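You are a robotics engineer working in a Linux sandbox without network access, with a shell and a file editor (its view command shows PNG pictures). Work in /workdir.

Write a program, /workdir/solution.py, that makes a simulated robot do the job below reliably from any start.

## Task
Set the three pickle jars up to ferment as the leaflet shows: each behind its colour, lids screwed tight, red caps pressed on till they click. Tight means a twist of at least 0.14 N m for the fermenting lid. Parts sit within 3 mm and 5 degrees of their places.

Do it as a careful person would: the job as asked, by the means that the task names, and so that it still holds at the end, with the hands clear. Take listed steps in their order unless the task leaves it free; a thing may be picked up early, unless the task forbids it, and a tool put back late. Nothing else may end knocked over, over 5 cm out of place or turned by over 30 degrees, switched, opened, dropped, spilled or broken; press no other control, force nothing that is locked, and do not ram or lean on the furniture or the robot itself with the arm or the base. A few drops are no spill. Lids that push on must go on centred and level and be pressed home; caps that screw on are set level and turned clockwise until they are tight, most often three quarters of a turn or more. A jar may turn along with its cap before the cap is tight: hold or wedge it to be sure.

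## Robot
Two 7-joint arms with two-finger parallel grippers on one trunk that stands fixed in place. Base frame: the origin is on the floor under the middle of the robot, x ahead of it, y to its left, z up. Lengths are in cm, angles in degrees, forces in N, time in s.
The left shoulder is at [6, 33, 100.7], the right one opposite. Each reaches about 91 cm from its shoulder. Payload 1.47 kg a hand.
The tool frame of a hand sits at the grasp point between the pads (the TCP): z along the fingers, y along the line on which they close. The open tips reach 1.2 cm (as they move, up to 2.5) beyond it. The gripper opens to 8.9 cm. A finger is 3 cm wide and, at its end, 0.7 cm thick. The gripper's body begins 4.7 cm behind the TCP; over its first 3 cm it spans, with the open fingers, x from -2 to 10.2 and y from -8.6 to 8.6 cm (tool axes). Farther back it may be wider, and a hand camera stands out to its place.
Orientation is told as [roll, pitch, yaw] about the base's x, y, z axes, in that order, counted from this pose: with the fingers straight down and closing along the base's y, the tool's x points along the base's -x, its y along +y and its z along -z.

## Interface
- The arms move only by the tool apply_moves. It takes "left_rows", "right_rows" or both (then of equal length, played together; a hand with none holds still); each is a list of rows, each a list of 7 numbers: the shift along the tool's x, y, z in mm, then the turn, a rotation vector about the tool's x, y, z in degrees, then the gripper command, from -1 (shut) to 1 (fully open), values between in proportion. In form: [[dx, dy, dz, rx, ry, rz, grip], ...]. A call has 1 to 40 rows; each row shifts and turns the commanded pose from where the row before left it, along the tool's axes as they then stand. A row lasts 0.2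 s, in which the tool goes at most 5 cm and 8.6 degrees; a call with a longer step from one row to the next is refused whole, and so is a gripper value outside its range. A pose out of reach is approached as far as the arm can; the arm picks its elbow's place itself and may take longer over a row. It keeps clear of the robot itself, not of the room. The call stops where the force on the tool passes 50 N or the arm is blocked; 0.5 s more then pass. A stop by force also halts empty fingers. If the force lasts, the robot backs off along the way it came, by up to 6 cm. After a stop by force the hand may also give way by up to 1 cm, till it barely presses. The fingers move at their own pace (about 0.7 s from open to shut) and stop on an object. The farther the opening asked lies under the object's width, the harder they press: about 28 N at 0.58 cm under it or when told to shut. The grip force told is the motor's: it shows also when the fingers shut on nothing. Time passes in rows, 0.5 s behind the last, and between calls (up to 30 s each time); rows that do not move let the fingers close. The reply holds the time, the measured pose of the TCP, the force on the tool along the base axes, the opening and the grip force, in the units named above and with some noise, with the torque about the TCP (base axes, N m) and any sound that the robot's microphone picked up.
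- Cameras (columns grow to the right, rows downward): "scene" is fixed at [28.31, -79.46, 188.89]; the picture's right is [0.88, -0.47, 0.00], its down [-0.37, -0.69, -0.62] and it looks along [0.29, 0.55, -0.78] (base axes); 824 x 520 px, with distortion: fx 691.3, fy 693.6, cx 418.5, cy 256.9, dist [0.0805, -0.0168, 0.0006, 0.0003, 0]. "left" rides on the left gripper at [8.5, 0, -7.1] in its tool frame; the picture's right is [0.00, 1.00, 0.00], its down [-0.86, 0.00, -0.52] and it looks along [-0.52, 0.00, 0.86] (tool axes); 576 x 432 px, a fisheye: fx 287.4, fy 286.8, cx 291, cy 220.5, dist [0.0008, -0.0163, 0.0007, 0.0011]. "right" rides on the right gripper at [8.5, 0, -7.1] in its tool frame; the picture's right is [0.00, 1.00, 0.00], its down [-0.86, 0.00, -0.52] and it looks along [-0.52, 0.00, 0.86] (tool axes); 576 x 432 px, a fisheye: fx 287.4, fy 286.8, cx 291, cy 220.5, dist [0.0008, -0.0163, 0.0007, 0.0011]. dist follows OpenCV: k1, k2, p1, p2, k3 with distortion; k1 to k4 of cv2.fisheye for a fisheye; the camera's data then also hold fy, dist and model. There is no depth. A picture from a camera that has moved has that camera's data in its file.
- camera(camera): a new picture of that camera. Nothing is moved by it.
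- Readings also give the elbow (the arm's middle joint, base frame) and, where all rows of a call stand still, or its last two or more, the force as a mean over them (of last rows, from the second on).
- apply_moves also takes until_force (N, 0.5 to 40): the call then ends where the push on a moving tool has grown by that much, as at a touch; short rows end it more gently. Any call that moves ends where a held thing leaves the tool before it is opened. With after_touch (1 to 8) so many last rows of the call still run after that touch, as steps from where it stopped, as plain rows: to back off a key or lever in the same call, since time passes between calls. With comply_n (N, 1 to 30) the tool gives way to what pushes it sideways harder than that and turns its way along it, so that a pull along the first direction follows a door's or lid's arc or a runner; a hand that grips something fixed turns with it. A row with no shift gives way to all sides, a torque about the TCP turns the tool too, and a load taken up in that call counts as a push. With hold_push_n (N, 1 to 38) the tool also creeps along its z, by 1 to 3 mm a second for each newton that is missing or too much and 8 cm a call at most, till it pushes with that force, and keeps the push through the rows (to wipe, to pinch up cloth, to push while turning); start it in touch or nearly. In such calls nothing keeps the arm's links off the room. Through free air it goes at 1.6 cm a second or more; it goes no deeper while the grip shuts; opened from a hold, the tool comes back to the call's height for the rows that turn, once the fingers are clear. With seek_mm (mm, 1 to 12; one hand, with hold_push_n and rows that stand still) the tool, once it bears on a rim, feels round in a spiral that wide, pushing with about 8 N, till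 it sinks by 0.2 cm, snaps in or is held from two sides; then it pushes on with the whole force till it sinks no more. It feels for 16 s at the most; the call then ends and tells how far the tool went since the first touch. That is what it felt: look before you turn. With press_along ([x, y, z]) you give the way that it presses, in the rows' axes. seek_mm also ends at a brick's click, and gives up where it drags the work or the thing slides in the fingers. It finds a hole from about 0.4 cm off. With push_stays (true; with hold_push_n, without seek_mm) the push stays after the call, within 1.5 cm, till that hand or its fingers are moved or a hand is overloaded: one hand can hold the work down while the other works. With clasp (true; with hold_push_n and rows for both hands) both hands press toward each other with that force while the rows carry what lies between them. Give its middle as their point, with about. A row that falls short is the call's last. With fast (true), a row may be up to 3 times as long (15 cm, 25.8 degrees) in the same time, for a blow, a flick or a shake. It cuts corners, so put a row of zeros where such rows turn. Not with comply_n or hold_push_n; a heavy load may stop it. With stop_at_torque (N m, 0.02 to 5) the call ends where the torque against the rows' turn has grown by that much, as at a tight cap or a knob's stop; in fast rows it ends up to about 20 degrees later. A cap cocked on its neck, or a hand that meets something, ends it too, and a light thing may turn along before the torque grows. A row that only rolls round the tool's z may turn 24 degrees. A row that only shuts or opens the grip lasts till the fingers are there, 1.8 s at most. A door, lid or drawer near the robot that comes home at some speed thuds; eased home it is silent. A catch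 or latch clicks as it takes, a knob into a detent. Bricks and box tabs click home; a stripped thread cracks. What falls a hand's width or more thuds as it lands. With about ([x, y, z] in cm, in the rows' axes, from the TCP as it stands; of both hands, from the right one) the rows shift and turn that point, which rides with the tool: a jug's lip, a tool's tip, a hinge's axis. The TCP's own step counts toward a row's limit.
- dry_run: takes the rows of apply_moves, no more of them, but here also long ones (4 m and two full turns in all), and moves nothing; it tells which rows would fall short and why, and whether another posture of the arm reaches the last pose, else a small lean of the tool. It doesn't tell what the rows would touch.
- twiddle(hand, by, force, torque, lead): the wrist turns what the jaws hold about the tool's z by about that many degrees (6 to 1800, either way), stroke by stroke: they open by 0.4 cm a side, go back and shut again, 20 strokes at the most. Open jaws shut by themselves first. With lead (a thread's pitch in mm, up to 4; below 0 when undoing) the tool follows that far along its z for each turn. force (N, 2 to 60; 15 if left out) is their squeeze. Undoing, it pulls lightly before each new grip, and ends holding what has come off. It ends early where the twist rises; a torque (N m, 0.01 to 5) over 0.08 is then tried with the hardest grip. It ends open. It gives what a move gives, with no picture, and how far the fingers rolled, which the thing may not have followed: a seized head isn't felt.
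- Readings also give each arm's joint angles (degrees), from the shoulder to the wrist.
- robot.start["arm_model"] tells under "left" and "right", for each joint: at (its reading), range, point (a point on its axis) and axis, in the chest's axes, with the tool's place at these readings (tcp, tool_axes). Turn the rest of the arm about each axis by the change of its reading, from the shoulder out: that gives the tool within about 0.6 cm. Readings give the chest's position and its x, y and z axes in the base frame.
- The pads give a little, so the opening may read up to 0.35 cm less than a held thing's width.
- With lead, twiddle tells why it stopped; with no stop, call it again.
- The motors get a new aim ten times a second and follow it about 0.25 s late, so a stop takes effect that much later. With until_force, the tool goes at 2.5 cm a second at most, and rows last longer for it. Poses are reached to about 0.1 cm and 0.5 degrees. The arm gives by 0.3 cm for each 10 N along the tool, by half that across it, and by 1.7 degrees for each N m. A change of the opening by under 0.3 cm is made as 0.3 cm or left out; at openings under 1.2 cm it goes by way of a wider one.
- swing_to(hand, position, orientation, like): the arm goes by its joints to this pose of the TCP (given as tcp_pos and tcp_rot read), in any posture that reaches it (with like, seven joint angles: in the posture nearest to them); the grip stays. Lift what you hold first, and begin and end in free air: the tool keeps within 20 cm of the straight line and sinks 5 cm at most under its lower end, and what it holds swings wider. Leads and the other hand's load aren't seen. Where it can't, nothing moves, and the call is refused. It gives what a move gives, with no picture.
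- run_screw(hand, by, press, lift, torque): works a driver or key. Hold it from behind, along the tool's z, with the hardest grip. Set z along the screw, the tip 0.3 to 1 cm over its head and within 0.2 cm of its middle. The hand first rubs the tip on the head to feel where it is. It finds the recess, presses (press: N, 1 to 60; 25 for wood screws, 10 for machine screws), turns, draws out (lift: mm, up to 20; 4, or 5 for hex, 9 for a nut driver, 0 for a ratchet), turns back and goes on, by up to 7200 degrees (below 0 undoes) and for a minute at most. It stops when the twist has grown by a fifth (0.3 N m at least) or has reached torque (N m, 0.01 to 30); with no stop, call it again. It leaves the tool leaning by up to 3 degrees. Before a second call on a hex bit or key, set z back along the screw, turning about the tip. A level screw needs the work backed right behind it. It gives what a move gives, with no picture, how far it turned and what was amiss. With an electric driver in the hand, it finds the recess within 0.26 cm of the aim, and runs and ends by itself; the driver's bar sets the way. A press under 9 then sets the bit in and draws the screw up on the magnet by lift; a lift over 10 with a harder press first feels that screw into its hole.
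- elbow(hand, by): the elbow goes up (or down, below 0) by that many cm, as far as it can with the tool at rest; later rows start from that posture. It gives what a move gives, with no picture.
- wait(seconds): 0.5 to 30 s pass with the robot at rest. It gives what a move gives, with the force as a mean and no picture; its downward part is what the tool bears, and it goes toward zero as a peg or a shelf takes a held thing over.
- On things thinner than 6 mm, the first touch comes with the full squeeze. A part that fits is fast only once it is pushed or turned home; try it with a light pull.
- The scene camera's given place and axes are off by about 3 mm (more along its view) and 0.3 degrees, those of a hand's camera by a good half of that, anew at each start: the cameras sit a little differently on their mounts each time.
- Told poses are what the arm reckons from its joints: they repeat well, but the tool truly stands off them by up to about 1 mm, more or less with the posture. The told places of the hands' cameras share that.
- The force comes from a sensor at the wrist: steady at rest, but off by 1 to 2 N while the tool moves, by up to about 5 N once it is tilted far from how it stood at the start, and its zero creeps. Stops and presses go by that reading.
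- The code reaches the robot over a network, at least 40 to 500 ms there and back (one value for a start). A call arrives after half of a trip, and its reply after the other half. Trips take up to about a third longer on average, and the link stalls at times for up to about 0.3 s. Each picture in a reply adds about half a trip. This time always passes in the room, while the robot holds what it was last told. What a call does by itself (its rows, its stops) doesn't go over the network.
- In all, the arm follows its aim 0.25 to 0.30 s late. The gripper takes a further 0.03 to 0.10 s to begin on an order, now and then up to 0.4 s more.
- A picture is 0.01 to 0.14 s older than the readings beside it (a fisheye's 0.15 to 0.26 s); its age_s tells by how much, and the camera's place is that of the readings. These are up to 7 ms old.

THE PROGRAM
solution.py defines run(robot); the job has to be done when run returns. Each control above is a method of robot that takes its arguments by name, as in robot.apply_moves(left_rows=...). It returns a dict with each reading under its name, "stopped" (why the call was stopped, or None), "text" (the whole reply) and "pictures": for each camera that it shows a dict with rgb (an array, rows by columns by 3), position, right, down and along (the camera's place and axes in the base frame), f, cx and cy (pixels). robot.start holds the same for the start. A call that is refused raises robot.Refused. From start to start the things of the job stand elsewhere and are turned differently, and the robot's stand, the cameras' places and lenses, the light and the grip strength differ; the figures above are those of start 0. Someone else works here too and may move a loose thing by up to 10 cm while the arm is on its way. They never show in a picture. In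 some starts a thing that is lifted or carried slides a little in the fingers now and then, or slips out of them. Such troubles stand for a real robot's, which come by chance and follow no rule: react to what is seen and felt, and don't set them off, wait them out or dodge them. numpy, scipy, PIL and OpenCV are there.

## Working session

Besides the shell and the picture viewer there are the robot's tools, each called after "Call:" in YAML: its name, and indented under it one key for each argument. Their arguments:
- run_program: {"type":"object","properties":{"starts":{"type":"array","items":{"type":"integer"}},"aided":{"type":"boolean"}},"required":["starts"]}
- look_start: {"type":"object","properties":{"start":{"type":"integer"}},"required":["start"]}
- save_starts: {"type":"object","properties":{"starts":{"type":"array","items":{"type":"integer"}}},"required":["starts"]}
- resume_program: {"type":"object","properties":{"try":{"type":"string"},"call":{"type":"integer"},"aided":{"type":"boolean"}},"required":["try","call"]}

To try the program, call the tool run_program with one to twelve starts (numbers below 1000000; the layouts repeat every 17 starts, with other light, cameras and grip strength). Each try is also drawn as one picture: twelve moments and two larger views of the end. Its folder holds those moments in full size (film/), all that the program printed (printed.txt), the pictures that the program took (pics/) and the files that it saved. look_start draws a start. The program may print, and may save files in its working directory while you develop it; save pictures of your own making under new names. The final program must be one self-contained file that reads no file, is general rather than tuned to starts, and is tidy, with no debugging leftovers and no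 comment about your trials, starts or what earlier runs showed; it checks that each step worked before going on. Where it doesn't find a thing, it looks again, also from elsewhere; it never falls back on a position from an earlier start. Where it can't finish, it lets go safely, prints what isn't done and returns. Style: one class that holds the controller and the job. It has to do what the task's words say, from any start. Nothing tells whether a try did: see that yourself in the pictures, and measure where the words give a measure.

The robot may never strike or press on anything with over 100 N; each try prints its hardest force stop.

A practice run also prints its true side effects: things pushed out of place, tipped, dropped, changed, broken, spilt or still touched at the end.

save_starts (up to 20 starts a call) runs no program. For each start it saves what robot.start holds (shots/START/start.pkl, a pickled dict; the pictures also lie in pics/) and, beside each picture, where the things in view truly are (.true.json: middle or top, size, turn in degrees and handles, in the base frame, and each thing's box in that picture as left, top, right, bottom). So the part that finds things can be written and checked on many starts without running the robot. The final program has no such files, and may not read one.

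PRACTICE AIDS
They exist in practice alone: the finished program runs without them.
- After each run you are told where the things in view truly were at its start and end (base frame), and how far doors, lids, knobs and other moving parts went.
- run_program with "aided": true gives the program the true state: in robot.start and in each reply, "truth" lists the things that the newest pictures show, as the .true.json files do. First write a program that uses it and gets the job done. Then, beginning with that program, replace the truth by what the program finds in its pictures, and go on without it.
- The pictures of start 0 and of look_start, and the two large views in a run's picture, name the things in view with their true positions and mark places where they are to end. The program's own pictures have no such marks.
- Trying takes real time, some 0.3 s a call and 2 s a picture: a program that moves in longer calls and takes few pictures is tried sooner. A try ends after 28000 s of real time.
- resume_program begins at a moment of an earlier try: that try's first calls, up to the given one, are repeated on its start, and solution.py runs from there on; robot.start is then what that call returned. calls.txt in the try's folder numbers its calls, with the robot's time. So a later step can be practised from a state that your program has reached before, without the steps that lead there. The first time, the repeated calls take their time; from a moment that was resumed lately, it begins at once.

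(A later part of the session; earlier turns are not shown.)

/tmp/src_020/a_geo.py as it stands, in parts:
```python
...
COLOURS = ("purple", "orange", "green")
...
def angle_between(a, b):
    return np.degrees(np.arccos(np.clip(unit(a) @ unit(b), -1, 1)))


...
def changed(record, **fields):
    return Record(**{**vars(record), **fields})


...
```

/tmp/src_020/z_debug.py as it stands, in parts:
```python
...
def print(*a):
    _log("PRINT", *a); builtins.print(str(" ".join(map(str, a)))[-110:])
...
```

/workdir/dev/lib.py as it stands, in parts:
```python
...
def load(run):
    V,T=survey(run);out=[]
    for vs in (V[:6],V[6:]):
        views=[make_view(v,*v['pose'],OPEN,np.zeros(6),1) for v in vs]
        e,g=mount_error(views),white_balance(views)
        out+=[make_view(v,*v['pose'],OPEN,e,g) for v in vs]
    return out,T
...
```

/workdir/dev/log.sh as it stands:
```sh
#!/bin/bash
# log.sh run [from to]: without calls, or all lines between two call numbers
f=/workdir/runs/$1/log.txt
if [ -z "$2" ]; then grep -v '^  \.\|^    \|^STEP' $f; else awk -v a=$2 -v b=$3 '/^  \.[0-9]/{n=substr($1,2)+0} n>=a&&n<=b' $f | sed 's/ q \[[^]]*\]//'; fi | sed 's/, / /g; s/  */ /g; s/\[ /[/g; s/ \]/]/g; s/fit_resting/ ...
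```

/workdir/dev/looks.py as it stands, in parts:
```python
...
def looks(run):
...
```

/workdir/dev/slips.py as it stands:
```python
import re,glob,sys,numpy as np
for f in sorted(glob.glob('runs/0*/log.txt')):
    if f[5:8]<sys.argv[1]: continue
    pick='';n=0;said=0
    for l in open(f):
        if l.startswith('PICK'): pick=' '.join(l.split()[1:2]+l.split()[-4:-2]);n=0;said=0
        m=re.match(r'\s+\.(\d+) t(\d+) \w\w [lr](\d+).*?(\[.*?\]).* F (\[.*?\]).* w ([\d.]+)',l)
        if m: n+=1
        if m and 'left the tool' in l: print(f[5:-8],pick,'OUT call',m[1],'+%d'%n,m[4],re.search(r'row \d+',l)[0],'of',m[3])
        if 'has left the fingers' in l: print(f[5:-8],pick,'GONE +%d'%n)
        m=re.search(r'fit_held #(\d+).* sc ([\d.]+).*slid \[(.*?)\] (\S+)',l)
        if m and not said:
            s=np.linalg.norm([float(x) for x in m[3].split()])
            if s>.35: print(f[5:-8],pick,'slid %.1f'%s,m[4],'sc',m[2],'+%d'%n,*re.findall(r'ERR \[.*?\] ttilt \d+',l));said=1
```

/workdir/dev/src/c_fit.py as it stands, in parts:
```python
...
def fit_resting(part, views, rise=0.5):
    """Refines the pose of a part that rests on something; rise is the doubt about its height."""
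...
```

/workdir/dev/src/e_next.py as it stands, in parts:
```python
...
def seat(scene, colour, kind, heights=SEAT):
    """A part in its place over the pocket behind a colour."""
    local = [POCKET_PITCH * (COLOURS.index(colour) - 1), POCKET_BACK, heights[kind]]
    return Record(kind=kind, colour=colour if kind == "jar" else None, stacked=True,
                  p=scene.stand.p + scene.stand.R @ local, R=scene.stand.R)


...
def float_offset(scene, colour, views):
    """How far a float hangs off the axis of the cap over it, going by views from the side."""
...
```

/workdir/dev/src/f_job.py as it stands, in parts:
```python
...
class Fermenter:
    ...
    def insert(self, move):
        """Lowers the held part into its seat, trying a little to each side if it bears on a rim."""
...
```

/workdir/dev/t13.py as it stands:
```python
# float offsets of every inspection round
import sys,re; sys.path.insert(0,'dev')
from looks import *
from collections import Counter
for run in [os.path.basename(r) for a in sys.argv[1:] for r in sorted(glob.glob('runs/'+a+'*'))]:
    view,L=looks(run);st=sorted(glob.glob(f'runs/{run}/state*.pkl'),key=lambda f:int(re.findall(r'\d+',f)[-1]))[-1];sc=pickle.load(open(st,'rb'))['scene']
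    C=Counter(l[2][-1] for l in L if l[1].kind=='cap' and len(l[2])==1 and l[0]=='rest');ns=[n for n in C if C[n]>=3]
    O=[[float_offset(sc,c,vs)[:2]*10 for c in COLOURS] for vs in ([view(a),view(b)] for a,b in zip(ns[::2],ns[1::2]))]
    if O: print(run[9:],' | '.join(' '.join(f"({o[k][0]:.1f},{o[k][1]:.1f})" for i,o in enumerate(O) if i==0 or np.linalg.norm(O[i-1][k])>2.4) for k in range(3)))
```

```bash
cd /workdir; export OMP_NUM_THREADS=1 OPENBLAS_NUM_THREADS=1; python3 dev/t13.py 026; python3 dev/slips.py 026; ls runs/026_start208 | grep -v state; W=150 dev/log.sh 026_start208 31 64 | sed 's/T \[[^]]*\]//'
```

```text
204 (-1.2,0.3) | (-1.0,-0.2) | (0.1,0.5)
208 (-2.7,0.8) (-2.8,0.8) (-2.7,0.8) (2.1,0.8) | (-1.0,0.2) | (0.6,0.9)
210 (0.8,-0.1) | (2.0,-0.8) | (-2.6,-0.2) (-2.5,-0.4)
026_start204 greenjar lean 24 slid 0.4 2.3 sc 0.59 +19
026_start208 purplejar lean 16 slid 0.6 0.0 sc 0.64 +6
026_start208 float lean 24 slid 0.7 0.0 sc 0.72 +6
026_start210 airlock lean 8 slid 1.3 9.5 sc 0.71 +6
calls.txt
film
film.png
log.txt
looks.pkl
pics
printed.txt
scene.pkl
solution.py
 .32 t97 ap l29 [79.18 -1.23 87.64] [.0 68.0 150.2] F [-.3 .1 .5]  w 8.88 
 .33 t99 ap l1 [79.17 -1.23 87.65] [.0 68.0 150.2] F [-.2 .3 .5]  w 4.29 
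 fr #34 airlock [79.51 -1.48 78.72] sc .71 moved [-.02 -. -.04]
 .35 t103 ap l14 until=6 [79.15 -1.2 81.71] [.0 68.0 150.2] F [-.5 .2 .4]  w 4.29 
 fr #36 airlock [79.51 -1.49 78.71] sc .73 moved [. -.01 -.]
 .37 t104 ap l1 [79.15 -1.21 81.75] [.0 68.0 150.2] F [-.7 .4 .4]  w 3.27 
 .38 t106 ap l4 [79.16 -1.2 82.65] [.0 68.0 150.2] F [-.6 .4 -.1]  w 3.27 
SET_DOWN [68. -22. 75.01]
 .39 t110 ap l18 [67.75 -21.63 86.74] [-.3 68.2 134.8] F [-.3 .1 .3]  w 3.21 
 fh #40 airlock [68.08 -21.95 83.71] sc .68 tilt .2 slid [. . .] .0
 .41 t112 ap l6 [67.77 -21.66 86.24] [-.3 68.2 134.8] F [-.7 -.2 .3]  w 3.21 
 .42 t117 ap l20 until=2.0 [67.71 -21.67 82.8] [-.5 68.2 134.7] F [-.4 -.2 1.0]  w 3.21 in row 20 (left hand): the force on the tool c
 lower .46 foot [68.07 -21.99 75.07]
 .43 t118 ap l1 [67.71 -21.66 82.79] [-.1 68.0 135.0] F [-.7 -.2 .5]  w 4.32 
 .44 t120 ap l7 [67.68 -21.66 88.13] [-.1 68.0 135.0] F [-.6 -.2 .3]  w 4.32 
STEP after call 44
 .45 t129 ap l38 [61.27 56.03 104.16] [-.1 9.6 -158.0] F [-.4 -.2 .5]  w 4.32 
 .46 t131 sw l0 [61.01 56.03 103.99] [.0 9.9 -157.9] F [-.8 .1 .3]  w 4.32 
PICK purplejar [76.89 18.19 80.05] left lean 16 cost 1.6
 .47 t137 ap l23 [76.74 18.15 88.95] [-.1 15.8 -170.7] F [-.8 .1 .5]  w 4.32 
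 .48 t138 ap l1 [76.74 18.14 88.96] [-.1 15.8 -170.7] F [-.7 .0 .5]  w 6.72 
 fr #49 purplejar [76.93 18.22 80.04] sc .72 moved [.04 .03 -.01]
 .50 t142 ap l15 until=6 [76.84 18.16 82.73] [-.1 15.8 -171.2] F [-.8 -.1 .4]  w 6.72 
 fr #51 purplejar [76.94 18.23 80.05] sc .71 moved [. .01 .01]
 .52 t143 ap l1 [76.84 18.16 82.76] [-.1 15.8 -171.2] F [-.5 .3 .5]  w 5.79 
 .53 t145 ap l4 [76.78 18.21 83.62] [-.1 15.8 -171.2] F [-.8 .0 -3.3]  w 5.79 
LINE_UP purple
 .54 t154 ap l18 until=3.0 [66.01 5.21 86.01] [.0 15.9 179.9] F [-.6 .1 -3.1]  w 5.79 
 fh #55 purplejar [66.13 5.21 82.7] sc .64 tilt .1 slid [-.17 . .58] .0
 fw #55 stand [68.51 -3. 75.71] sc .85 moved [-.02 -.01 -.]
 .56 t157 ap l6 until=3.0 [69.46 5.18 86.57] [.0 15.9 179.9] F [-.7 -.1 -3.1]  w 5.79 
 fh #57 purplejar [69.58 5.18 83.25] sc .66 tilt .1 slid [-.17 . .59] .0
 fw #57 stand [68.52 -2.99 75.69] sc .86 moved [.01 . -.01]
 .58 t159 ap l2 [69.51 5.18 86.31] [-.1 15.9 179.9] F [-.6 -.2 -3.4]  w 5.79 
 .59 t160 ap l2 [69.59 5.13 86.31] [.0 15.9 179.9] F [-.6 -.1 -3.7]  w 5.79 
 .60 t161 ap l2 [69.56 5.3 86.35] [.0 15.9 179.9] F [-.8 .2 -3.6]  w 5.79 
 .61 t162 ap l2 [69.66 5.15 86.35] [.0 15.9 179.9] F [-.7 .2 -3.1]  w 5.79 
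 .62 t163 ap l2 [69.6 5.22 86.32] [.0 15.9 179.9] F [-.6 .0 -3.1]  w 5.79 
 .63 t168 ap l18 until=3.0 [69.68 5.23 83.39] [.0 15.9 180.0] F [-.8 -.2 -2.2]  w 5.79 in row 18 (left hand): the force on the tool c
 lower .47 foot [69.79 5.23 75.07]
 .64 t169 ap l1 [69.69 5.23 83.41] [.0 15.9 180.0] F [-.9 -.2 .4]  w 6.75 
```

```bash
cd /workdir; export OMP_NUM_THREADS=1 OPENBLAS_NUM_THREADS=1; cat > dev/t18.py <<'EOF'
# float offset in the hand's forward/side axes: after release (seen from above) and at the first inspection
import sys,re; sys.path.insert(0,'dev')
from looks import *
from collections import Counter
for run in [os.path.basename(r) for a in sys.argv[1:] for r in sorted(glob.glob('runs/'+a+'*'))]:
    view,L=looks(run);st=sorted(glob.glob(f'runs/{run}/state*.pkl'),key=lambda f:int(re.findall(r'\d+',f)[-1]))[-1];sc=pickle.load(open(st,'rb'))['scene']
    C=Counter(l[2][-1] for l in L if l[1].kind=='cap' and len(l[2])==1 and l[0]=='rest');ns=[n for n in C if C[n]>=3]
    if not ns: continue
    vs=[view(n) for n in ns[:2]]
    for i,l in enumerate(L):
        if l[1].kind=='float' and hasattr(l[1],'stacked'):
            v=view(l[2][-1]);c=min(COLOURS,key=lambda c:np.linalg.norm(seat(sc,c,'float').p-l[1].p))
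            a=fit_resting(changed(seat(sc,c,'airlock'),with_lid=True),[v],.05);f=fit_resting(l[1],[v],.0)
            A=np.array([np.cross(Z,v.R[:,1]),v.R[:,1]])*10
            h=[k for k in L[:i] if k[0]=='held'][-1];al=[k for k in L[:i] if k[1].kind=='airlock'][-1];hv=view(h[2][-1])
            sl=h[1].p-hv.p-hv.R@h[3].p
            print(run[9:],c[0],l[2][-1],'lean %2.0f'%angle_between(v.R[:,2],-Z),'rel',np.round(A@(f.p-a.p),1),'%.2f'%f.score,'end',np.round(A@float_offset(sc,c,vs),1),'al',np.round(A@(al[1].p-a.p),1),'slid',np.round([(A@sl)[0],sl[2]*10],0) if np.linalg.norm(sl)>.01 else '')
EOF
python3 dev/t18.py 025 026 | sed 's/  */ /g; s/\[ /[/g'
```

```text
205 p 366 lean 12 rel [-0.4 0.7] 0.74 end [-0.9 0.4] al [0.1 0.3] slid 
205 o 381 lean 21 rel [-0.3 3.4] 0.71 end [-1.3 2.5] al [0. 0.2] slid [1. 4.]
205 g 402 lean 90 rel [0.3 -0.4] 0.51 end [-0.7 -0.8] al [-0.3 -0.5] slid 
206 p 388 lean 12 rel [0. -0.7] 0.66 end [0.1 -1. ] al [0.3 0. ] slid 
206 g 410 lean 34 rel [0. -0.6] 0.73 end [-0.6 -1. ] al [0.1 -0.3] slid 
206 o 429 lean 24 rel [0.1 -0.6] 0.62 end [-0.1 -0.6] al [0.2 -0. ] slid 
207 g 393 lean 12 rel [0.7 -0.3] 0.62 end [-0.1 -0.2] al [0.4 -0.2] slid 
207 p 412 lean 12 rel [-0.4 0.6] 0.74 end [-0.7 0.9] al [-0.3 0.6] slid 
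207 o 434 lean 24 rel [-0.9 -0.3] 0.70 end [-0.9 0.1] al [-0.1 -0.2] slid 
208 p 501 lean 24 rel [-0.3 -0.2] 0.67 end [-2.1 -0.4] al [0. -0.2] slid 
208 g 521 lean 12 rel [0.2 0.2] 0.69 end [-2. -1.2] al [0.2 -0.5] slid 
208 o 541 lean 24 rel [-0.1 -0.2] 0.69 end [1.8 0.2] al [0.5 -0.1] slid [-0. -1.]
209 p 338 lean 12 rel [0.6 -0. ] 0.56 end [-1. -0.8] al [0.4 -0.1] slid 
209 g 356 lean 24 rel [-0.6 -0.6] 0.70 end [-2.3 -0.3] al [0.4 -0.2] slid 
209 o 379 lean 24 rel [0.6 0.8] 0.72 end [-0.7 0.3] al [0.2 0.3] slid 
211 p 349 lean 12 rel [0.3 -0.1] 0.63 end [-0.1 0.2] al [0.7 0.2] slid 
211 g 367 lean 24 rel [0.5 0.7] 0.63 end [-0.1 0.7] al [0.5 0.1] slid 
211 o 385 lean 34 rel [-0.2 1. ] 0.66 end [-0.2 -1.7] al [0.3 0.1] slid 
212 p 410 lean 12 rel [-0.9 1.1] 0.76 end [-2. 0.5] al [0.3 0.2] slid 
212 g 434 lean 34 rel [0.9 -1.2] 0.75 end [1. -1.3] al [-0. 0.2] slid [-0. -5.]
212 o 451 lean 44 rel [1.2 -0.6] 0.68 end [1.3 -0.1] al [-0. -0.1] slid 
213 p 356 lean 12 rel [0.6 -0.4] 0.58 end [-0.6 -0.2] al [0.2 -0.4] slid 
213 g 378 lean 24 rel [-1.8 1.5] 0.63 end [-0.9 2.4] al [0.2 -0.4] slid 
213 o 416 lean 82 rel [-0.2 -2.2] 0.55 end [-0.1 -2.7] al [0.3 0.2] slid 
214 g 377 lean 12 rel [-0.2 0.6] 0.74 end [0.5 1. ] al [0.6 0.1] slid 
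214 p 399 lean 12 rel [0.2 -0.2] 0.73 end [-0.1 -0. ] al [0.4 -0.2] slid 
214 o 418 lean 24 rel [0.2 0.4] 0.66 end [-1.1 -0. ] al [0.1 -0.1] slid 
215 g 361 lean 12 rel [-0. 1.] 0.73 end [0.9 0.6] al [0.2 0.7] slid 
215 o 379 lean 12 rel [-0. -0.3] 0.70 end [-0.9 -0.7] al [0.1 0.3] slid 
215 p 399 lean 12 rel [0.5 -0.2] 0.65 end [-0.2 -0.2] al [-0.2 -0.1] slid 
204 g 427 lean 12 rel [-0.2 -0.3] 0.72 end [0.2 -0.5] al [0.4 -0.3] slid 
204 p 447 lean 24 rel [-1. -0.3] 0.73 end [-1.2 -0. ] al [0.2 -0.1] slid 
204 o 467 lean 90 rel [-1. -0.2] 0.56 end [-1.1 -0. ] al [-0.3 -0.5] slid 
208 p 381 lean 24 rel [-1.2 -2.9] 0.67 end [-2. -2.] al [-0.3 0.1] slid [0. -7.]
208 g 402 lean 12 rel [0.9 -0.5] 0.60 end [0.8 -0.7] al [0.5 0.5] slid 
208 o 420 lean 24 rel [-0.9 0. ] 0.70 end [-0.7 -0.6] al [0. 0.2] slid 
210 g 375 lean 24 rel [-0.3 -0.1] 0.67 end [-2.4 -1.1] al [-0.1 -0.1] slid 
210 p 393 lean 24 rel [1.2 -0.4] 0.76 end [0.7 -0.1] al [0.4 -0.2] slid 
210 o 412 lean 44 rel [1. 0.6] 0.70 end [0.8 2. ] al [0.5 -0.3] slid 
```

Call:
run_program:
  starts: [216,217,218,219,220,221,222,223,224,225,226,227]

```text
start 216: the program ran to its end; ended at 1529 s after 629 calls; force stops 0; side effects: none; picture: runs/027_start216/film.png
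truly, at the start (base frame, cm): jar stand middle [68.7, 6.0, 75.7], turned -93.0 degrees; red cabbage jar middle [75.0, 29.3, 80.0], turned -78.0 degrees; airlock middle [54.3, -22.8, 78.7], turned 81.0 degrees; airlock float middle [73.3, -33.4, 76.8], turned 57.0 degrees; carrot jar middle [71.1, 47.2, 80.0], turned -78.0 degrees; airlock middle [79.1, 0.0, 78.7], turned 170.0 degrees; airlock float middle [68.5, -22.0, 76.8], turned -90.0 degrees; gherkin jar middle [73.0, 38.3, 80.0], turned -78.0 degrees; airlock middle [58.0, -38.1, 78.7], turned -30.0 degrees; airlock float middle [52.4, -2.2, 75.8], turned 148.0 degrees; fermenting lid middle [59.4, 44.7, 76.3], turned -78.0 degrees; dust cap middle [61.0, -14.5, 75.7], turned -90.0 degrees; fermenting lid middle [62.3, 36.5, 76.3], turned 66.0 degrees; dust cap middle [61.0, -22.0, 75.7], turned -90.0 degrees; fermenting lid middle [63.2, 26.7, 76.3], turned -78.0 degrees; dust cap middle [61.0, -29.5, 75.7], turned -90.0 degrees
truly, at the end (base frame, cm): jar stand middle [68.8, 6.0, 75.7], turned -94.0 degrees; red cabbage jar middle [70.5, 14.1, 80.0], turned -96.0 degrees; airlock middle [69.4, -2.2, 89.2], turned 89.0 degrees; airlock float middle [69.3, -2.3, 90.8], turned 89.0 degrees; carrot jar middle [70.0, 6.0, 80.0], turned -96.0 degrees; airlock middle [70.5, 14.1, 89.2], turned -174.0 degrees; airlock float middle [69.8, 5.9, 90.8], turned -82.0 degrees; gherkin jar middle [69.4, -2.2, 80.0], turned -95.0 degrees; airlock middle [69.9, 6.0, 89.2], turned 30.0 degrees; airlock float middle [70.6, 14.0, 90.8], turned 162.0 degrees; fermenting lid middle [69.4, -2.2, 85.0], turned -154.0 degrees; dust cap middle [69.9, 6.0, 93.5], turned -61.0 degrees; fermenting lid middle [70.0, 6.0,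 85.0], turned 33.0 degrees; dust cap middle [70.5, 14.1, 93.5], turned -60.0 degrees; fermenting lid middle [70.5, 14.1, 85.0], turned -140.0 degrees; dust cap middle [69.4, -2.2, 93.5], turned -34.0 degrees
Trouble: the cap is not where it was
All three jars are set up.

start 217: the program ran to its end; ended at 1300 s after 572 calls; force stops 0; side effects: none; picture: runs/027_start217/film.png
truly, at the start (base frame, cm): jar stand middle [71.9, 7.7, 75.7], turned -103.0 degrees; red cabbage jar middle [74.8, 27.0, 80.0], turned -90.0 degrees; airlock middle [54.5, -5.3, 78.7], turned 11.0 degrees; airlock float middle [66.1, -11.5, 76.8], turned 86.0 degrees; carrot jar middle [74.8, 45.4, 80.0], turned -90.0 degrees; airlock middle [55.4, -28.3, 78.7], turned 4.0 degrees; airlock float middle [69.3, -24.5, 76.8], turned -93.0 degrees; gherkin jar middle [74.8, 36.2, 80.0], turned -90.0 degrees; airlock middle [51.6, -18.5, 78.7], turned 15.0 degrees; airlock float middle [73.8, -14.1, 76.8], turned -174.0 degrees; fermenting lid middle [62.8, 45.4, 76.3], turned -90.0 degrees; dust cap middle [62.1, -16.7, 75.7], turned -93.0 degrees; fermenting lid middle [62.8, 36.2, 76.3], turned -90.0 degrees; dust cap middle [61.8, -24.2, 75.7], turned -93.0 degrees; fermenting lid middle [62.8, 27.0, 76.3], turned -90.0 degrees; dust cap middle [60.0, -36.2, 75.7], turned 73.0 degrees
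truly, at the end (base frame, cm): jar stand middle [71.9, 7.7, 75.7], turned -103.0 degrees; red cabbage jar middle [75.0, 15.4, 80.0], turned -106.0 degrees; airlock middle [71.2, -0.6, 89.2], turned 26.0 degrees; airlock float middle [75.0, 15.4, 90.8], turned 99.0 degrees; carrot jar middle [73.1, 7.4, 80.0], turned -105.0 degrees; airlock middle [74.9, 15.4, 89.2], turned 33.0 degrees; airlock float middle [71.1, -0.5, 90.8], turned -77.0 degrees; gherkin jar middle [71.2, -0.6, 80.0], turned -106.0 degrees; airlock middle [73.1, 7.4, 89.2], turned 44.0 degrees; airlock float middle [73.2, 7.3, 90.8], turned -161.0 degrees; fermenting lid middle [71.2, -0.6, 85.0], turned -161.0 degrees; dust cap middle [74.9, 15.4, 93.5], turned -48.0 degrees; fermenting lid middle [75.0, 15.4, 85.0], turned -138.0 degrees; dust cap middle [73.1, 7.4, 93.5], turned -64.0 degrees; fermenting lid middle [73.1, 7.4, 85.0], turned -150.0 degrees; dust cap middle [71.2, -0.6, 93.5], turned 103.0 degrees
Trouble: the lid is not where it was
All three jars are set up.

start 218: the program ran to its end; ended at 1101 s after 519 calls; force stops 0; side effects: none; picture: runs/027_start218/film.png
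truly, at the start (base frame, cm): jar stand middle [69.0, 1.2, 75.7], turned -99.0 degrees; red cabbage jar middle [71.6, 22.2, 80.0], turned 103.0 degrees; airlock middle [64.5, -18.3, 76.7], turned -2.0 degrees; airlock float middle [52.5, -7.1, 75.8], turned 70.0 degrees; carrot jar middle [74.7, 39.1, 80.0], turned -95.0 degrees; airlock middle [84.2, -35.5, 78.7], turned -61.0 degrees; airlock float middle [68.5, -27.0, 76.8], turned -90.0 degrees; gherkin jar middle [73.9, 29.9, 80.0], turned -95.0 degrees; airlock middle [82.9, -19.0, 78.7], turned 71.0 degrees; airlock float middle [70.1, -44.1, 75.8], turned 11.0 degrees; fermenting lid middle [62.7, 40.1, 76.3], turned -95.0 degrees; dust cap middle [61.6, -20.6, 75.7], turned 29.0 degrees; fermenting lid middle [63.1, 30.9, 76.3], turned -168.0 degrees; dust cap middle [61.0, -27.0, 75.7], turned -90.0 degrees; fermenting lid middle [60.0, 20.8, 76.3], turned 103.0 degrees; dust cap middle [61.6, -33.4, 75.7], turned -142.0 degrees
truly, at the end (base frame, cm): jar stand middle [69.1, 1.2, 75.7], turned -99.0 degrees; red cabbage jar middle [71.6, 9.1, 80.0], turned -102.0 degrees; airlock middle [68.9, -7.0, 89.2], turned -2.0 degrees; airlock float middle [71.5, 9.2, 90.8], turned 97.0 degrees; carrot jar middle [70.3, 1.0, 80.0], turned -102.0 degrees; airlock middle [71.6, 9.1, 89.2], turned -31.0 degrees; airlock float middle [69.1, -6.9, 90.8], turned -75.0 degrees; gherkin jar middle [69.0, -7.0, 80.0], turned -101.0 degrees; airlock middle [70.3, 1.0, 89.2], turned 71.0 degrees; airlock float middle [70.2, 1.1, 90.8], turned 54.0 degrees; fermenting lid middle [71.6, 9.1, 85.0], turned -143.0 degrees; dust cap middle [68.9, -7.0, 93.5], turned -17.0 degrees; fermenting lid middle [70.3, 1.0,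 85.0], turned 129.0 degrees; dust cap middle [70.3, 1.0, 93.5], turned -118.0 degrees; fermenting lid middle [69.0, -7.0, 85.0], turned 56.0 degrees; dust cap middle [71.6, 9.1, 93.5], turned -112.0 degrees
All three jars are set up.

start 219: the program ran to its end; ended at 944 s after 444 calls; force stops 0; side effects: pj lock2 is still touched; picture: runs/027_start219/film.png
truly, at the start (base frame, cm): jar stand middle [67.8, 6.2, 75.7], turned -90.0 degrees; red cabbage jar middle [71.9, 26.5, 80.0], turned 108.0 degrees; airlock middle [79.6, -9.0, 78.7], turned 177.0 degrees; airlock float middle [54.0, -31.2, 75.8], turned 43.0 degrees; carrot jar middle [78.9, 43.7, 80.0], turned -69.0 degrees; airlock middle [57.1, -7.9, 78.7], turned -115.0 degrees; airlock float middle [69.3, -22.9, 76.8], turned -90.0 degrees; gherkin jar middle [75.5, 35.4, 80.0], turned -102.0 degrees; airlock middle [72.1, -14.4, 76.7], turned -162.0 degrees; airlock float middle [84.7, -6.3, 75.8], turned 25.0 degrees; fermenting lid middle [65.6, 46.9, 76.3], turned -102.0 degrees; dust cap middle [63.4, -13.9, 75.7], turned -85.0 degrees; fermenting lid middle [63.8, 37.8, 76.3], turned -102.0 degrees; dust cap middle [63.4, -23.1, 75.7], turned -97.0 degrees; fermenting lid middle [61.9, 28.8, 76.3], turned -102.0 degrees; dust cap middle [64.2, -36.7, 75.5], turned -40.0 degrees
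truly, at the end (base frame, cm): jar stand middle [67.8, 6.2, 75.7], turned -90.0 degrees; red cabbage jar middle [69.0, 14.4, 80.0], turned -93.0 degrees; airlock middle [69.0, 6.2, 89.2], turned 164.0 degrees; airlock float middle [54.0, -31.2, 75.8], turned 43.0 degrees; carrot jar middle [69.0, 6.2, 80.0], turned -92.0 degrees; airlock middle [69.0, 14.4, 89.2], turned -85.0 degrees; airlock float middle [69.3, -22.9, 76.8], turned -90.0 degrees; gherkin jar middle [69.0, -2.0, 80.0], turned -93.0 degrees; airlock middle [60.0, -48.9, 100.0], turned 74.0 degrees; airlock float middle [84.7, -6.3, 75.8], turned 25.0 degrees; fermenting lid middle [69.0, -2.0, 85.0], turned -155.0 degrees; dust cap middle [63.4, -13.9, 75.7], turned -85.0 degrees; fermenting lid middle [69.0, 6.2, 85.0], turned 166.0 degrees; dust cap middle [63.4, -23.1, 75.7], turned -97.0 degrees; fermenting lid middle [69.0, 14.4, 85.0], turned -165.0 degrees; dust cap middle [64.2, -36.7, 75.5], turned -40.0 degrees
Trouble: the lid is not where it was
Trouble: the lid is not where it was
Trouble: the right hand fell short of its goal
Trouble: the right arm does not get to its resting place
Trouble: the right arm does not get to its resting place
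Trouble: the right arm does not get to its resting place
Trouble: the right arm does not get to its resting place
Trouble: the right hand fell short of its goal
Trouble: the right arm does not get to its resting place
Trouble: the right hand fell short of its goal
Trouble: the right arm does not get to its resting place
float at green not in place, cap at purple not in place, cap at orange not in place, cap at green not in place

start 220: the program ran to its end; ended at 1242 s after 565 calls; force stops 0; side effects: none; picture: runs/027_start220/film.png
truly, at the start (base frame, cm): jar stand middle [67.7, 2.9, 75.7], turned -86.0 degrees; red cabbage jar middle [76.3, 23.0, 80.0], turned -86.0 degrees; airlock middle [75.6, -43.1, 75.6], turned -102.0 degrees; airlock float middle [83.3, -33.0, 75.8], turned -23.0 degrees; carrot jar middle [74.8, 41.3, 80.0], turned -86.0 degrees; airlock middle [68.8, -14.8, 76.7], turned -44.0 degrees; airlock float middle [68.5, -27.0, 76.8], turned -90.0 degrees; gherkin jar middle [75.2, 33.1, 80.0], turned -80.0 degrees; airlock middle [51.8, -13.3, 78.7], turned -95.0 degrees; airlock float middle [78.1, -10.0, 75.8], turned 153.0 degrees; fermenting lid middle [62.9, 40.4, 76.3], turned -86.0 degrees; dust cap middle [61.7, -16.9, 75.7], turned 103.0 degrees; fermenting lid middle [64.4, 30.7, 76.3], turned -37.0 degrees; dust cap middle [62.9, -23.3, 75.7], turned -114.0 degrees; fermenting lid middle [64.3, 22.1, 76.3], turned -86.0 degrees; dust cap middle [61.5, -39.0, 75.7], turned 36.0 degrees
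truly, at the end (base frame, cm): jar stand middle [67.7, 2.9, 75.7], turned -87.0 degrees; red cabbage jar middle [68.4, 11.2, 80.0], turned -89.0 degrees; airlock middle [69.4, -5.2, 89.2], turned -135.0 degrees; airlock float middle [68.8, 2.9, 90.8], turned 10.0 degrees; carrot jar middle [68.9, 3.0, 80.0], turned -89.0 degrees; airlock middle [68.9, 3.0, 89.2], turned 90.0 degrees; airlock float middle [69.4, -5.2, 90.8], turned -60.0 degrees; gherkin jar middle [69.4, -5.2, 80.0], turned -89.0 degrees; airlock middle [68.4, 11.2, 89.2], turned -65.0 degrees; airlock float middle [68.7, 11.2, 90.8], turned 100.0 degrees; fermenting lid middle [68.9, 3.0, 85.0], turned -133.0 degrees; dust cap middle [68.4, 11.2, 93.5], turned 150.0 degrees; fermenting lid middle [68.4, 11.2, 85.0], turned -99.0 degrees; dust cap middle [68.9, 3.0, 93.5], turned -99.0 degrees; fermenting lid middle [69.4, -5.2, 85.0], turned -88.0 degrees; dust cap middle [69.4, -5.2, 93.5], turned 66.0 degrees
Trouble: the lid is not where it was
All three jars are set up.

start 221: the program ran to its end; ended at 1338 s after 581 calls; force stops 0; side effects: none; picture: runs/027_start221/film.png
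truly, at the start (base frame, cm): jar stand middle [70.0, 0.9, 75.7], turned -93.0 degrees; red cabbage jar middle [75.6, 21.5, 80.0], turned -89.0 degrees; airlock middle [56.6, -18.3, 78.7], turned -41.0 degrees; airlock float middle [79.6, 4.5, 75.8], turned -83.0 degrees; carrot jar middle [75.4, 39.9, 80.0], turned -89.0 degrees; airlock middle [84.2, -26.4, 78.7], turned 172.0 degrees; airlock float middle [70.1, -27.6, 76.8], turned -94.0 degrees; gherkin jar middle [75.5, 30.7, 80.0], turned -89.0 degrees; airlock middle [83.0, -36.7, 78.7], turned -30.0 degrees; airlock float middle [68.2, -42.4, 75.0], turned -178.0 degrees; fermenting lid middle [63.4, 39.8, 76.3], turned -89.0 degrees; dust cap middle [63.1, -19.6, 75.7], turned -94.0 degrees; fermenting lid middle [63.5, 30.6, 76.3], turned -89.0 degrees; dust cap middle [62.6, -27.1, 75.7], turned -94.0 degrees; fermenting lid middle [62.3, 19.7, 76.3], turned -163.0 degrees; dust cap middle [61.8, -39.4, 75.7], turned -78.0 degrees
truly, at the end (base frame, cm): jar stand middle [70.0, 0.9, 75.7], turned -94.0 degrees; red cabbage jar middle [71.7, 9.0, 80.0], turned -96.0 degrees; airlock middle [70.7, -7.4, 89.2], turned -26.0 degrees; airlock float middle [71.8, 9.0, 90.8], turned -88.0 degrees; carrot jar middle [71.2, 0.8, 80.0], turned -96.0 degrees; airlock middle [71.7, 9.0, 89.2], turned 157.0 degrees; airlock float middle [71.2, 0.6, 90.8], turned -66.0 degrees; gherkin jar middle [70.7, -7.4, 80.0], turned -96.0 degrees; airlock middle [71.2, 0.8, 89.2], turned -31.0 degrees; airlock float middle [70.6, -7.6, 90.8], turned -150.0 degrees; fermenting lid middle [71.2, 0.8, 85.0], turned -152.0 degrees; dust cap middle [71.7, 9.0, 93.5], turned -63.0 degrees; fermenting lid middle [71.7,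 9.0, 85.0], turned -92.0 degrees; dust cap middle [71.2, 0.8, 93.5], turned -35.0 degrees; fermenting lid middle [70.7, -7.4, 85.0], turned -151.0 degrees; dust cap middle [70.7, -7.4, 93.5], turned -63.0 degrees
Trouble: the right hand fell short of its goal
All three jars are set up.

start 222: the program ran to its end; ended at 2587 s after 1039 calls; force stops 0; side effects: none; picture: runs/027_start222/film.png
truly, at the start (base frame, cm): jar stand middle [69.3, 17.7, 75.7], turned -89.0 degrees; red cabbage jar middle [72.5, 36.3, 80.0], turned -91.0 degrees; airlock middle [70.6, -13.9, 76.7], turned 95.0 degrees; airlock float middle [72.8, -27.2, 75.1], turned 170.0 degrees; carrot jar middle [72.7, 54.7, 80.0], turned -91.0 degrees; airlock middle [57.2, -8.8, 78.7], turned 79.0 degrees; airlock float middle [68.0, -10.2, 76.8], turned -100.0 degrees; gherkin jar middle [72.6, 45.5, 80.0], turned -91.0 degrees; airlock middle [86.5, -21.2, 75.7], turned 55.0 degrees; airlock float middle [53.1, -17.3, 75.8], turned -91.0 degrees; fermenting lid middle [60.7, 54.8, 76.3], turned -91.0 degrees; dust cap middle [64.3, -1.5, 75.7], turned -96.0 degrees; fermenting lid middle [60.6, 45.6, 76.3], turned -91.0 degrees; dust cap middle [64.3, -9.1, 75.7], turned -40.0 degrees; fermenting lid middle [60.5, 36.4, 76.3], turned -91.0 degrees; dust cap middle [63.9, -23.7, 75.7], turned 106.0 degrees
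truly, at the end (base frame, cm): jar stand middle [69.3, 17.7, 75.7], turned -89.0 degrees; red cabbage jar middle [70.3, 25.9, 80.0], turned -91.0 degrees; airlock middle [70.6, 9.6, 89.2], turned -141.0 degrees; airlock float middle [72.8, -27.2, 75.1], turned 170.0 degrees; carrot jar middle [70.5, 17.7, 80.0], turned -92.0 degrees; airlock middle [70.3, 26.0, 89.2], turned 124.0 degrees; airlock float middle [67.8, -9.6, 76.8], turned -89.0 degrees; gherkin jar middle [70.6, 9.5, 80.0], turned -92.0 degrees; airlock middle [84.4, -14.8, 75.7], turned 11.0 degrees; airlock float middle [53.1, -17.3, 75.8], turned -91.0 degrees; fermenting lid middle [70.5, 17.7, 85.0], turned -168.0 degrees; dust cap middle [64.3, -1.5, 75.7], turned -96.0 degrees; fermenting lid middle [70.3, 25.9, 85.0], turned 162.0 degrees; dust cap middle [64.3, -9.1, 75.7], turned -40.0 degrees; fermenting lid middle [70.6, 9.5, 85.0], turned -154.0 degrees; dust cap middle [63.9, -23.7, 75.7], turned 106.0 degrees
Trouble: the airlock is not where it was
Trouble: the airlock is not where it was
Trouble: there is no way to bring the next airlock to its seat
Trouble: there is no way to bring the next airlock to its seat
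Trouble: there is no way to bring the next airlock to its seat
Trouble: there is no way to bring the next airlock to its seat
Trouble: there is no way to bring the next airlock to its seat
Trouble: there is no way to bring the next airlock to its seat
Trouble: there is no way to bring the next airlock to its seat
Trouble: there is no way to bring the next airlock to its seat
float at green not in place, cap at purple not in place, cap at orange not in place, cap at green not in place

start 223: the program ran to its end; ended at 1518 s after 632 calls; force stops 0; side effects: none; picture: runs/027_start223/film.png
truly, at the start (base frame, cm): jar stand middle [69.9, 16.2, 75.7], turned -72.0 degrees; red cabbage jar middle [76.4, 36.5, 80.0], turned -87.0 degrees; airlock middle [85.8, 4.5, 78.7], turned 34.0 degrees; airlock float middle [62.7, -27.2, 76.8], turned -167.0 degrees; carrot jar middle [75.5, 54.8, 80.0], turned -87.0 degrees; airlock middle [54.4, -27.4, 78.7], turned -132.0 degrees; airlock float middle [66.6, -15.5, 76.8], turned -84.0 degrees; gherkin jar middle [77.1, 46.4, 80.0], turned -20.0 degrees; airlock middle [71.8, -26.7, 76.7], turned 63.0 degrees; airlock float middle [55.6, 7.4, 75.8], turned -15.0 degrees; fermenting lid middle [63.5, 54.3, 76.3], turned -87.0 degrees; dust cap middle [58.2, -5.3, 75.7], turned 13.0 degrees; fermenting lid middle [64.0, 45.1, 76.3], turned -87.0 degrees; dust cap middle [58.7, -11.9, 75.7], turned -71.0 degrees; fermenting lid middle [64.4, 35.9, 76.3], turned -87.0 degrees; dust cap middle [60.1, -19.2, 75.7], turned 112.0 degrees
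truly, at the end (base frame, cm): jar stand middle [70.0, 16.2, 75.7], turned -73.0 degrees; red cabbage jar middle [68.7, 24.4, 80.0], turned -75.0 degrees; airlock middle [73.6, 8.7, 89.2], turned 34.0 degrees; airlock float middle [73.6, 8.5, 90.8], turned -129.0 degrees; carrot jar middle [71.1, 16.5, 80.0], turned -75.0 degrees; airlock middle [71.1, 16.5, 89.2], turned -101.0 degrees; airlock float middle [71.0, 16.6, 90.8], turned -50.0 degrees; gherkin jar middle [73.6, 8.7, 80.0], turned -73.0 degrees; airlock middle [68.6, 24.4, 89.2], turned 105.0 degrees; airlock float middle [68.6, 24.3, 90.8], turned 6.0 degrees; fermenting lid middle [68.7, 24.4, 85.0], turned -150.0 degrees; dust cap middle [68.6, 24.4, 93.5], turned 27.0 degrees; fermenting lid middle [71.1, 16.5, 85.0], turned 180.0 degrees; dust cap middle [71.1, 16.5, 93.5], turned -25.0 degrees; fermenting lid middle [73.6, 8.7, 85.0], turned -118.0 degrees; dust cap middle [73.6, 8.7, 93.5], turned 142.0 degrees
All three jars are set up.

start 224: the program ran to its end; ended at 1138 s after 522 calls; force stops 0; side effects: none; picture: runs/027_start224/film.png
truly, at the start (base frame, cm): jar stand middle [68.3, 5.8, 75.7], turned -93.0 degrees; red cabbage jar middle [75.1, 26.1, 80.0], turned 164.0 degrees; airlock middle [58.0, -5.9, 78.7], turned -123.0 degrees; airlock float middle [51.1, -2.2, 75.8], turned 172.0 degrees; carrot jar middle [72.0, 45.1, 80.0], turned -84.0 degrees; airlock middle [69.1, -27.5, 76.7], turned 73.0 degrees; airlock float middle [68.5, -22.0, 76.8], turned -90.0 degrees; gherkin jar middle [73.0, 36.0, 80.0], turned -84.0 degrees; airlock middle [81.7, -5.0, 78.7], turned 117.0 degrees; airlock float middle [76.0, -34.5, 76.8], turned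 81.0 degrees; fermenting lid middle [60.1, 43.9, 76.3], turned -84.0 degrees; dust cap middle [61.0, -14.5, 75.7], turned -90.0 degrees; fermenting lid middle [61.0, 34.8, 76.3], turned -84.0 degrees; dust cap middle [61.3, -23.3, 75.7], turned -104.0 degrees; fermenting lid middle [62.0, 25.6, 76.3], turned -84.0 degrees; dust cap middle [62.3, -38.7, 74.7], turned -29.0 degrees
truly, at the end (base frame, cm): jar stand middle [68.3, 5.8, 75.7], turned -93.0 degrees; red cabbage jar middle [70.0, 13.9, 80.0], turned -95.0 degrees; airlock middle [70.0, 13.9, 89.2], turned -106.0 degrees; airlock float middle [70.0, 13.9, 90.8], turned -161.0 degrees; carrot jar middle [69.5, 5.7, 80.0], turned -95.0 degrees; airlock middle [69.5, 5.7, 89.2], turned 90.0 degrees; airlock float middle [69.3, 5.5, 90.8], turned -82.0 degrees; gherkin jar middle [69.1, -2.5, 80.0], turned -96.0 degrees; airlock middle [69.1, -2.5, 89.2], turned 87.0 degrees; airlock float middle [69.1, -2.6, 90.8], turned 106.0 degrees; fermenting lid middle [69.1, -2.5, 85.0], turned -162.0 degrees; dust cap middle [70.0, 13.9, 93.5], turned -58.0 degrees; fermenting lid middle [69.5, 5.7, 85.0], turned -116.0 degrees; dust cap middle [69.1, -2.5, 93.5], turned -89.0 degrees; fermenting lid middle [70.0, 13.9, 85.0], turned -146.0 degrees; dust cap middle [69.5, 5.7, 93.5], turned 74.0 degrees
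All three jars are set up.

start 225: the program ran to its end; ended at 1304 s after 567 calls; force stops 0; side effects: none; picture: runs/027_start225/film.png
truly, at the start (base frame, cm): jar stand middle [68.5, -3.0, 75.7], turned -90.0 degrees; red cabbage jar middle [76.9, 18.2, 80.0], turned -81.0 degrees; airlock middle [79.5, -1.5, 78.7], turned 12.0 degrees; airlock float middle [62.4, -36.7, 76.8], turned -95.0 degrees; carrot jar middle [73.4, 34.7, 80.0], turned 99.0 degrees; airlock middle [55.1, -33.1, 78.7], turned 60.0 degrees; airlock float middle [68.7, -30.8, 76.8], turned -88.0 degrees; gherkin jar middle [75.4, 27.3, 80.0], turned -81.0 degrees; airlock middle [85.9, -29.6, 78.7], turned -164.0 degrees; airlock float middle [52.8, -39.6, 75.8], turned 137.0 degrees; fermenting lid middle [62.1, 34.5, 76.3], turned -81.0 degrees; dust cap middle [60.9, -23.6, 75.7], turned -88.0 degrees; fermenting lid middle [61.6, 27.1, 76.3], turned 101.0 degrees; dust cap middle [62.3, -30.7, 75.7], turned -13.0 degrees; fermenting lid middle [65.0, 16.3, 76.3], turned -81.0 degrees; dust cap middle [60.3, -42.5, 75.7], turned -118.0 degrees
truly, at the end (base frame, cm): jar stand middle [68.6, -3.0, 75.7], turned -90.0 degrees; red cabbage jar middle [69.8, 5.2, 80.0], turned -92.0 degrees; airlock middle [69.8, -11.1, 89.2], turned -3.0 degrees; airlock float middle [69.8, -3.0, 90.8], turned -68.0 degrees; carrot jar middle [69.8, -3.0, 80.0], turned -93.0 degrees; airlock middle [69.8, -2.9, 89.2], turned 90.0 degrees; airlock float middle [70.0, 5.3, 90.8], turned -59.0 degrees; gherkin jar middle [69.8, -11.2, 80.0], turned -93.0 degrees; airlock middle [69.8, 5.2, 89.2], turned 164.0 degrees; airlock float middle [69.8, -11.1, 90.8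], turned 168.0 degrees; fermenting lid middle [69.8, 5.2, 85.0], turned 158.0 degrees; dust cap middle [69.8, 5.2, 93.5], turned -74.0 degrees; fermenting lid middle [69.8, -3.0, 85.0], turned 69.0 degrees; dust cap middle [69.8, -11.1, 93.5], turned 48.0 degrees; fermenting lid middle [69.8, -11.2, 85.0], turned -118.0 degrees; dust cap middle [69.8, -2.9, 93.5], turned -73.0 degrees
All three jars are set up.

start 226: the program ran to its end; ended at 1326 s after 583 calls; force stops 0; side effects: none; picture: runs/027_start226/film.png
truly, at the start (base frame, cm): jar stand middle [71.9, 6.7, 75.7], turned -88.0 degrees; red cabbage jar middle [72.8, 26.8, 80.0], turned -92.0 degrees; airlock middle [55.3, 2.7, 78.7], turned -76.0 degrees; airlock float middle [53.3, -12.9, 75.8], turned -96.0 degrees; carrot jar middle [71.6, 47.0, 80.0], turned 136.0 degrees; airlock middle [61.9, -40.7, 78.7], turned 56.0 degrees; airlock float middle [70.6, -25.1, 76.8], turned -87.0 degrees; gherkin jar middle [73.4, 35.0, 80.0], turned 105.0 degrees; airlock middle [79.3, -39.7, 78.7], turned -1.0 degrees; airlock float middle [55.3, -3.3, 75.8], turned -90.0 degrees; fermenting lid middle [61.4, 45.7, 76.3], turned -92.0 degrees; dust cap middle [62.7, -18.0, 75.7], turned -87.0 degrees; fermenting lid middle [61.1, 36.5, 76.3], turned -92.0 degrees; dust cap middle [63.1, -25.5, 75.7], turned -87.0 degrees; fermenting lid middle [61.9, 25.7, 76.3], turned 167.0 degrees; dust cap middle [63.5, -33.0, 75.7], turned -87.0 degrees
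truly, at the end (base frame, cm): jar stand middle [72.0, 6.7, 75.7], turned -88.0 degrees; red cabbage jar middle [72.9, 14.9, 80.0], turned -91.0 degrees; airlock middle [73.5, -1.5, 89.2], turned -78.0 degrees; airlock float middle [72.9, 6.7, 90.8], turned -70.0 degrees; carrot jar middle [73.2, 6.7, 80.0], turned -91.0 degrees; airlock middle [73.1, 6.7, 89.2], turned 71.0 degrees; airlock float middle [73.4, -1.3, 90.8], turned -55.0 degrees; gherkin jar middle [73.5, -1.5, 80.0], turned -89.0 degrees; airlock middle [72.9, 14.9, 89.2], turned -1.0 degrees; airlock float middle [72.8, 15.0, 90.8], turned -75.0 degrees; fermenting lid middle [73.5, -1.5, 85.0], turned -153.0 degrees; dust cap middle [72.9, 14.9, 93.5], turned -42.0 degrees; fermenting lid middle [72.9, 14.9, 85.0], turned -110.0 degrees; dust cap middle [73.1, 6.7, 93.5], turned -57.0 degrees; fermenting lid middle [73.2, 6.7, 85.0], turned 104.0 degrees; dust cap middle [73.5, -1.5, 93.5], turned -32.0 degrees
All three jars are set up.

start 227: the program ran to its end; ended at 1036 s after 510 calls; force stops 0; side effects: none; picture: runs/027_start227/film.png
truly, at the start (base frame, cm): jar stand middle [68.0, 16.2, 75.7], turned -92.0 degrees; red cabbage jar middle [75.2, 35.9, 80.0], turned -88.0 degrees; airlock middle [85.9, -7.8, 75.7], turned -62.0 degrees; airlock float middle [60.6, -29.4, 75.8], turned 75.0 degrees; carrot jar middle [74.7, 54.2, 80.0], turned -88.0 degrees; airlock middle [51.9, -9.3, 78.7], turned 76.0 degrees; airlock float middle [68.5, -12.0, 76.8], turned -90.0 degrees; gherkin jar middle [74.9, 45.1, 80.0], turned -88.0 degrees; airlock middle [55.2, 2.1, 78.7], turned -67.0 degrees; airlock float middle [84.0, -25.2, 75.8], turned -157.0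 degrees; fermenting lid middle [62.7, 53.9, 76.3], turned -88.0 degrees; dust cap middle [61.0, -4.5, 75.7], turned -90.0 degrees; fermenting lid middle [62.9, 44.7, 76.3], turned -88.0 degrees; dust cap middle [61.0, -12.0, 75.7], turned -90.0 degrees; fermenting lid middle [63.2, 35.5, 76.3], turned -88.0 degrees; dust cap middle [62.1, -18.2, 75.7], turned -36.0 degrees
truly, at the end (base frame, cm): jar stand middle [68.0, 16.2, 75.7], turned -93.0 degrees; red cabbage jar middle [69.6, 24.4, 80.0], turned -94.0 degrees; airlock middle [68.9, 8.0, 89.2], turned -135.0 degrees; airlock float middle [68.7, 7.9, 90.8], turned 98.0 degrees; carrot jar middle [69.2, 16.2, 80.0], turned -95.0 degrees; airlock middle [69.2, 16.2, 89.2], turned 106.0 degrees; airlock float middle [69.7, 24.4, 90.8], turned -75.0 degrees; gherkin jar middle [68.9, 7.9, 80.0], turned -94.0 degrees; airlock middle [69.5, 24.4, 89.2], turned -51.0 degrees; airlock float middle [69.2, 16.2, 90.8], turned -116.0 degrees; fermenting lid middle [69.6, 24.4, 85.0], turned -165.0 degrees; dust cap middle [69.5, 24.4, 93.5], turned -60.0 degrees; fermenting lid middle [69.2, 16.2, 85.0], turned 164.0 degrees; dust cap middle [69.2, 16.2, 93.5], turned -26.0 degrees; fermenting lid middle [68.9, 7.9, 85.0], turned 154.0 degrees; dust cap middle [68.9, 8.0, 93.5], turned -6.0 degrees
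All three jars are set up.
```

```bash
cd /workdir; export OMP_NUM_THREADS=1 OPENBLAS_NUM_THREADS=1; python3 dev/t13.py 027; python3 dev/slips.py 027; n=$(grep -n "fell short" runs/027_start219/log.txt | head -1 | cut -d: -f1); sed -n "$((n-16)),$((n+12))p" runs/027_start219/log.txt | sed 's/ F \[[^]]*\] T \[[^]]*\]//; s/, / /g; s/  */ /g' | cut -c1-230
```

```text
216 (1.5,-0.9) | (-1.0,-0.7) | (2.7,-0.6) (-0.6,-0.0)
217 (-0.3,0.2) | (2.9,-0.3) (2.8,-0.0) (2.8,-0.2) (1.4,-0.5) | (-0.9,0.5)
218 (-1.2,0.2) | (-0.6,0.4) | (1.2,0.4)
220 (-2.8,0.3) (2.2,-0.0) | (-0.7,-0.8) | (-0.1,-0.3)
221 (1.1,-0.2) | (-0.4,-1.4) | (-0.5,-1.3)
223 (-0.9,-0.6) | (-1.3,0.9) | (1.5,2.6) (1.1,2.8) (0.8,3.1) (0.9,2.9) (1.1,2.9) (0.1,-1.7)
224 (-0.4,-0.0) | (-1.4,-2.2) (-1.5,-2.0) | (-0.0,-1.2)
225 (-3.3,-1.0) (1.0,-0.0) | (-0.1,-0.1) | (0.4,-0.0)
226 (-1.0,0.6) | (-2.3,0.1) | (-2.1,2.1) (-2.0,2.8) (-1.1,1.7)
227 (1.0,0.1) | (-0.3,1.1) | (-1.9,0.2)
027_start219 purplejar lean 0 slid 0.4 0.0 sc 0.64 +7
027_start223 float lean 34 slid 0.6 -6.6 sc 0.56 +9
027_start225 orangejar lean 16 slid 0.4 0.0 sc 0.56 +8
027_start226 greenjar lean 8 slid 0.5 0.0 sc 0.65 +6
 fit_resting #391 airlock [ 67.96 -30.01 76.6 ] sc 0.58 tilt 89.9 moved [ 0. -0.01 0. ]
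 .392 t871 ap r1 [ 70.17 -31.32 77.7 ] [0.1 -7.8 149.1] w 3.39 q [-2 52 4 70 1 65 31] 
 .393 t872 ap r4 [ 70.16 -31.3 78.61] [0.1 -7.8 149.1] w 3.39 q [-2 51 4 70 1 66 31] 
LINE_UP green
 .394 t879 ap r30 [64.71 -2.44 95.81] [-0.3 81.8 -150.4] w 3.39 q [-14 50 51 124 1 -60 -37] 
 .395 t880 ap r2 [64.71 -2.43 96.06] [0.5 82.2 -149.5] w 3.35 q [-14 50 51 124 1 -61 -37] 
 fit_held #396 airlock [65.65 -1.89 93.49] sc 0.56 tilt 0.2 slid [0. 0. 0.] 0.0
 fw #396 lid [69.08 -1.92 84.91] sc 0.00 tilt 0.0 moved [0. 0. 0.]
PRINT Trouble: the lid is not where it was
 .397 t882 ap r6 [64.69 -2.42 97.55] [0.5 82.2 -149.5] w 3.35 q [-15 47 52 124 2 -60 -36] 
 fit_held #398 airlock [65.63 -1.88 94.98] sc 0.55 tilt 0.2 slid [0. 0. 0.] 0.0
 .399 t889 ap r28 [ 61.1 -55.93 104.12] [0.9 82.1 158.9] w 3.35 q [-63 20 45 140 5 -57 -16] 
 .400 t893 sw r0 [ 61.01 -56.02 103.98] [-1.2 81.8 156.9] w 3.35 q [93 -73 -85 136 21 -70 -84] 
SET_DOWN [ 63.3 -30. 76.66]
 .401 t899 ap r29 [ 67.73 -37.54 88.02] [7.1 13.1 175.7] w 3.35 q [168 -76 -100 29 94 -88 -159] {'right hand out of reach approached as far as the ': 'row 20 (row 20: the arm is stretched; short by 1.3 cm and 4.0 degrees)'}
 .402 t900 ap r12 [ 67.68 -37.47 87.98] [7.1 13.1 175.7] w 3.35 q [167 -76 -100 30 94 -88 -158] {'right hand out of reach approached as far as the ': 'row 1 (row 1: the arm is stretched; short by 0.8 cm and 2.0 degrees)'}
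PRINT Trouble: the right hand fell short of its goal
 .403 t903 ap r6 [ 67.47 -37.49 89.35] [7.1 13.2 175.7] w 3.35 q [169 -76 -97 26 92 -89 -161] 
 fit_held #404 airlock [ 65.45 -37.52 87.42] sc 0.64 tilt 68.9 slid [0. 0. 0.] 0.0
 .405 t904 ap r22 [ 67.47 -37.49 89.35] [7.1 13.2 175.7] w 3.35 q [169 -76 -97 26 92 -89 -161] {'right hand out of reach approached as far as the ': 'row 3 (row 3: the arm is stretched; short by 1.4 cm and 1.0 degrees)'}
 .406 t905 ap r8 [ 67.37 -37.5 89.81] [7.1 13.2 175.7] w 3.35 q [170 -76 -97 24 92 -90 -162] {'right hand out of reach approached as far as the ': 'row 1 (row 1: the arm is stretched; short by 1.9 cm and 0.0 degrees)'}
 REFUSED swing_to it found no way there; nothing moved
PRINT Trouble: the right arm does not get to its resting place
 .408 t907 ap r6 [ 67.15 -37.5 90.85] [7.1 13.3 175.7] w 3.35 q [170 -75 -96 23 90 -91 -162] {'right hand out of reach approached as far as the ': 'row 4 (row 4: the arm is stretched; short by 0.5 cm and 0.0 degrees)'}
 fit_held #409 airlock [ 65.13 -37.53 88.92] sc 0.64 tilt 68.8 slid [0. 0. 0.] 0.0
 .410 t910 ap r22 [ 63.99 -46.68 97.59] [7.2 13.9 167.9] w 3.35 q [157 -68 -98 30 96 -95 -161] {'right hand out of reach approached as far as the ': 'row 11 (row 11: joint 6 at its end (1 is at the shoulder); short by 0.'}
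 .411 t911 ap r5 [ 63.77 -46.69 98.58] [7.2 14.3 167.8] w 3.35 q [158 -67 -97 28 96 -96 -162] {'right hand out of reach approached as far as the ': 'row 1 (row 1: joint 6 at its end (1 is at the shoulder); short by 1.1 '}
 REFUSED swing_to it found no way there; nothing moved
PRINT Trouble: the right arm does not get to its resting place
```

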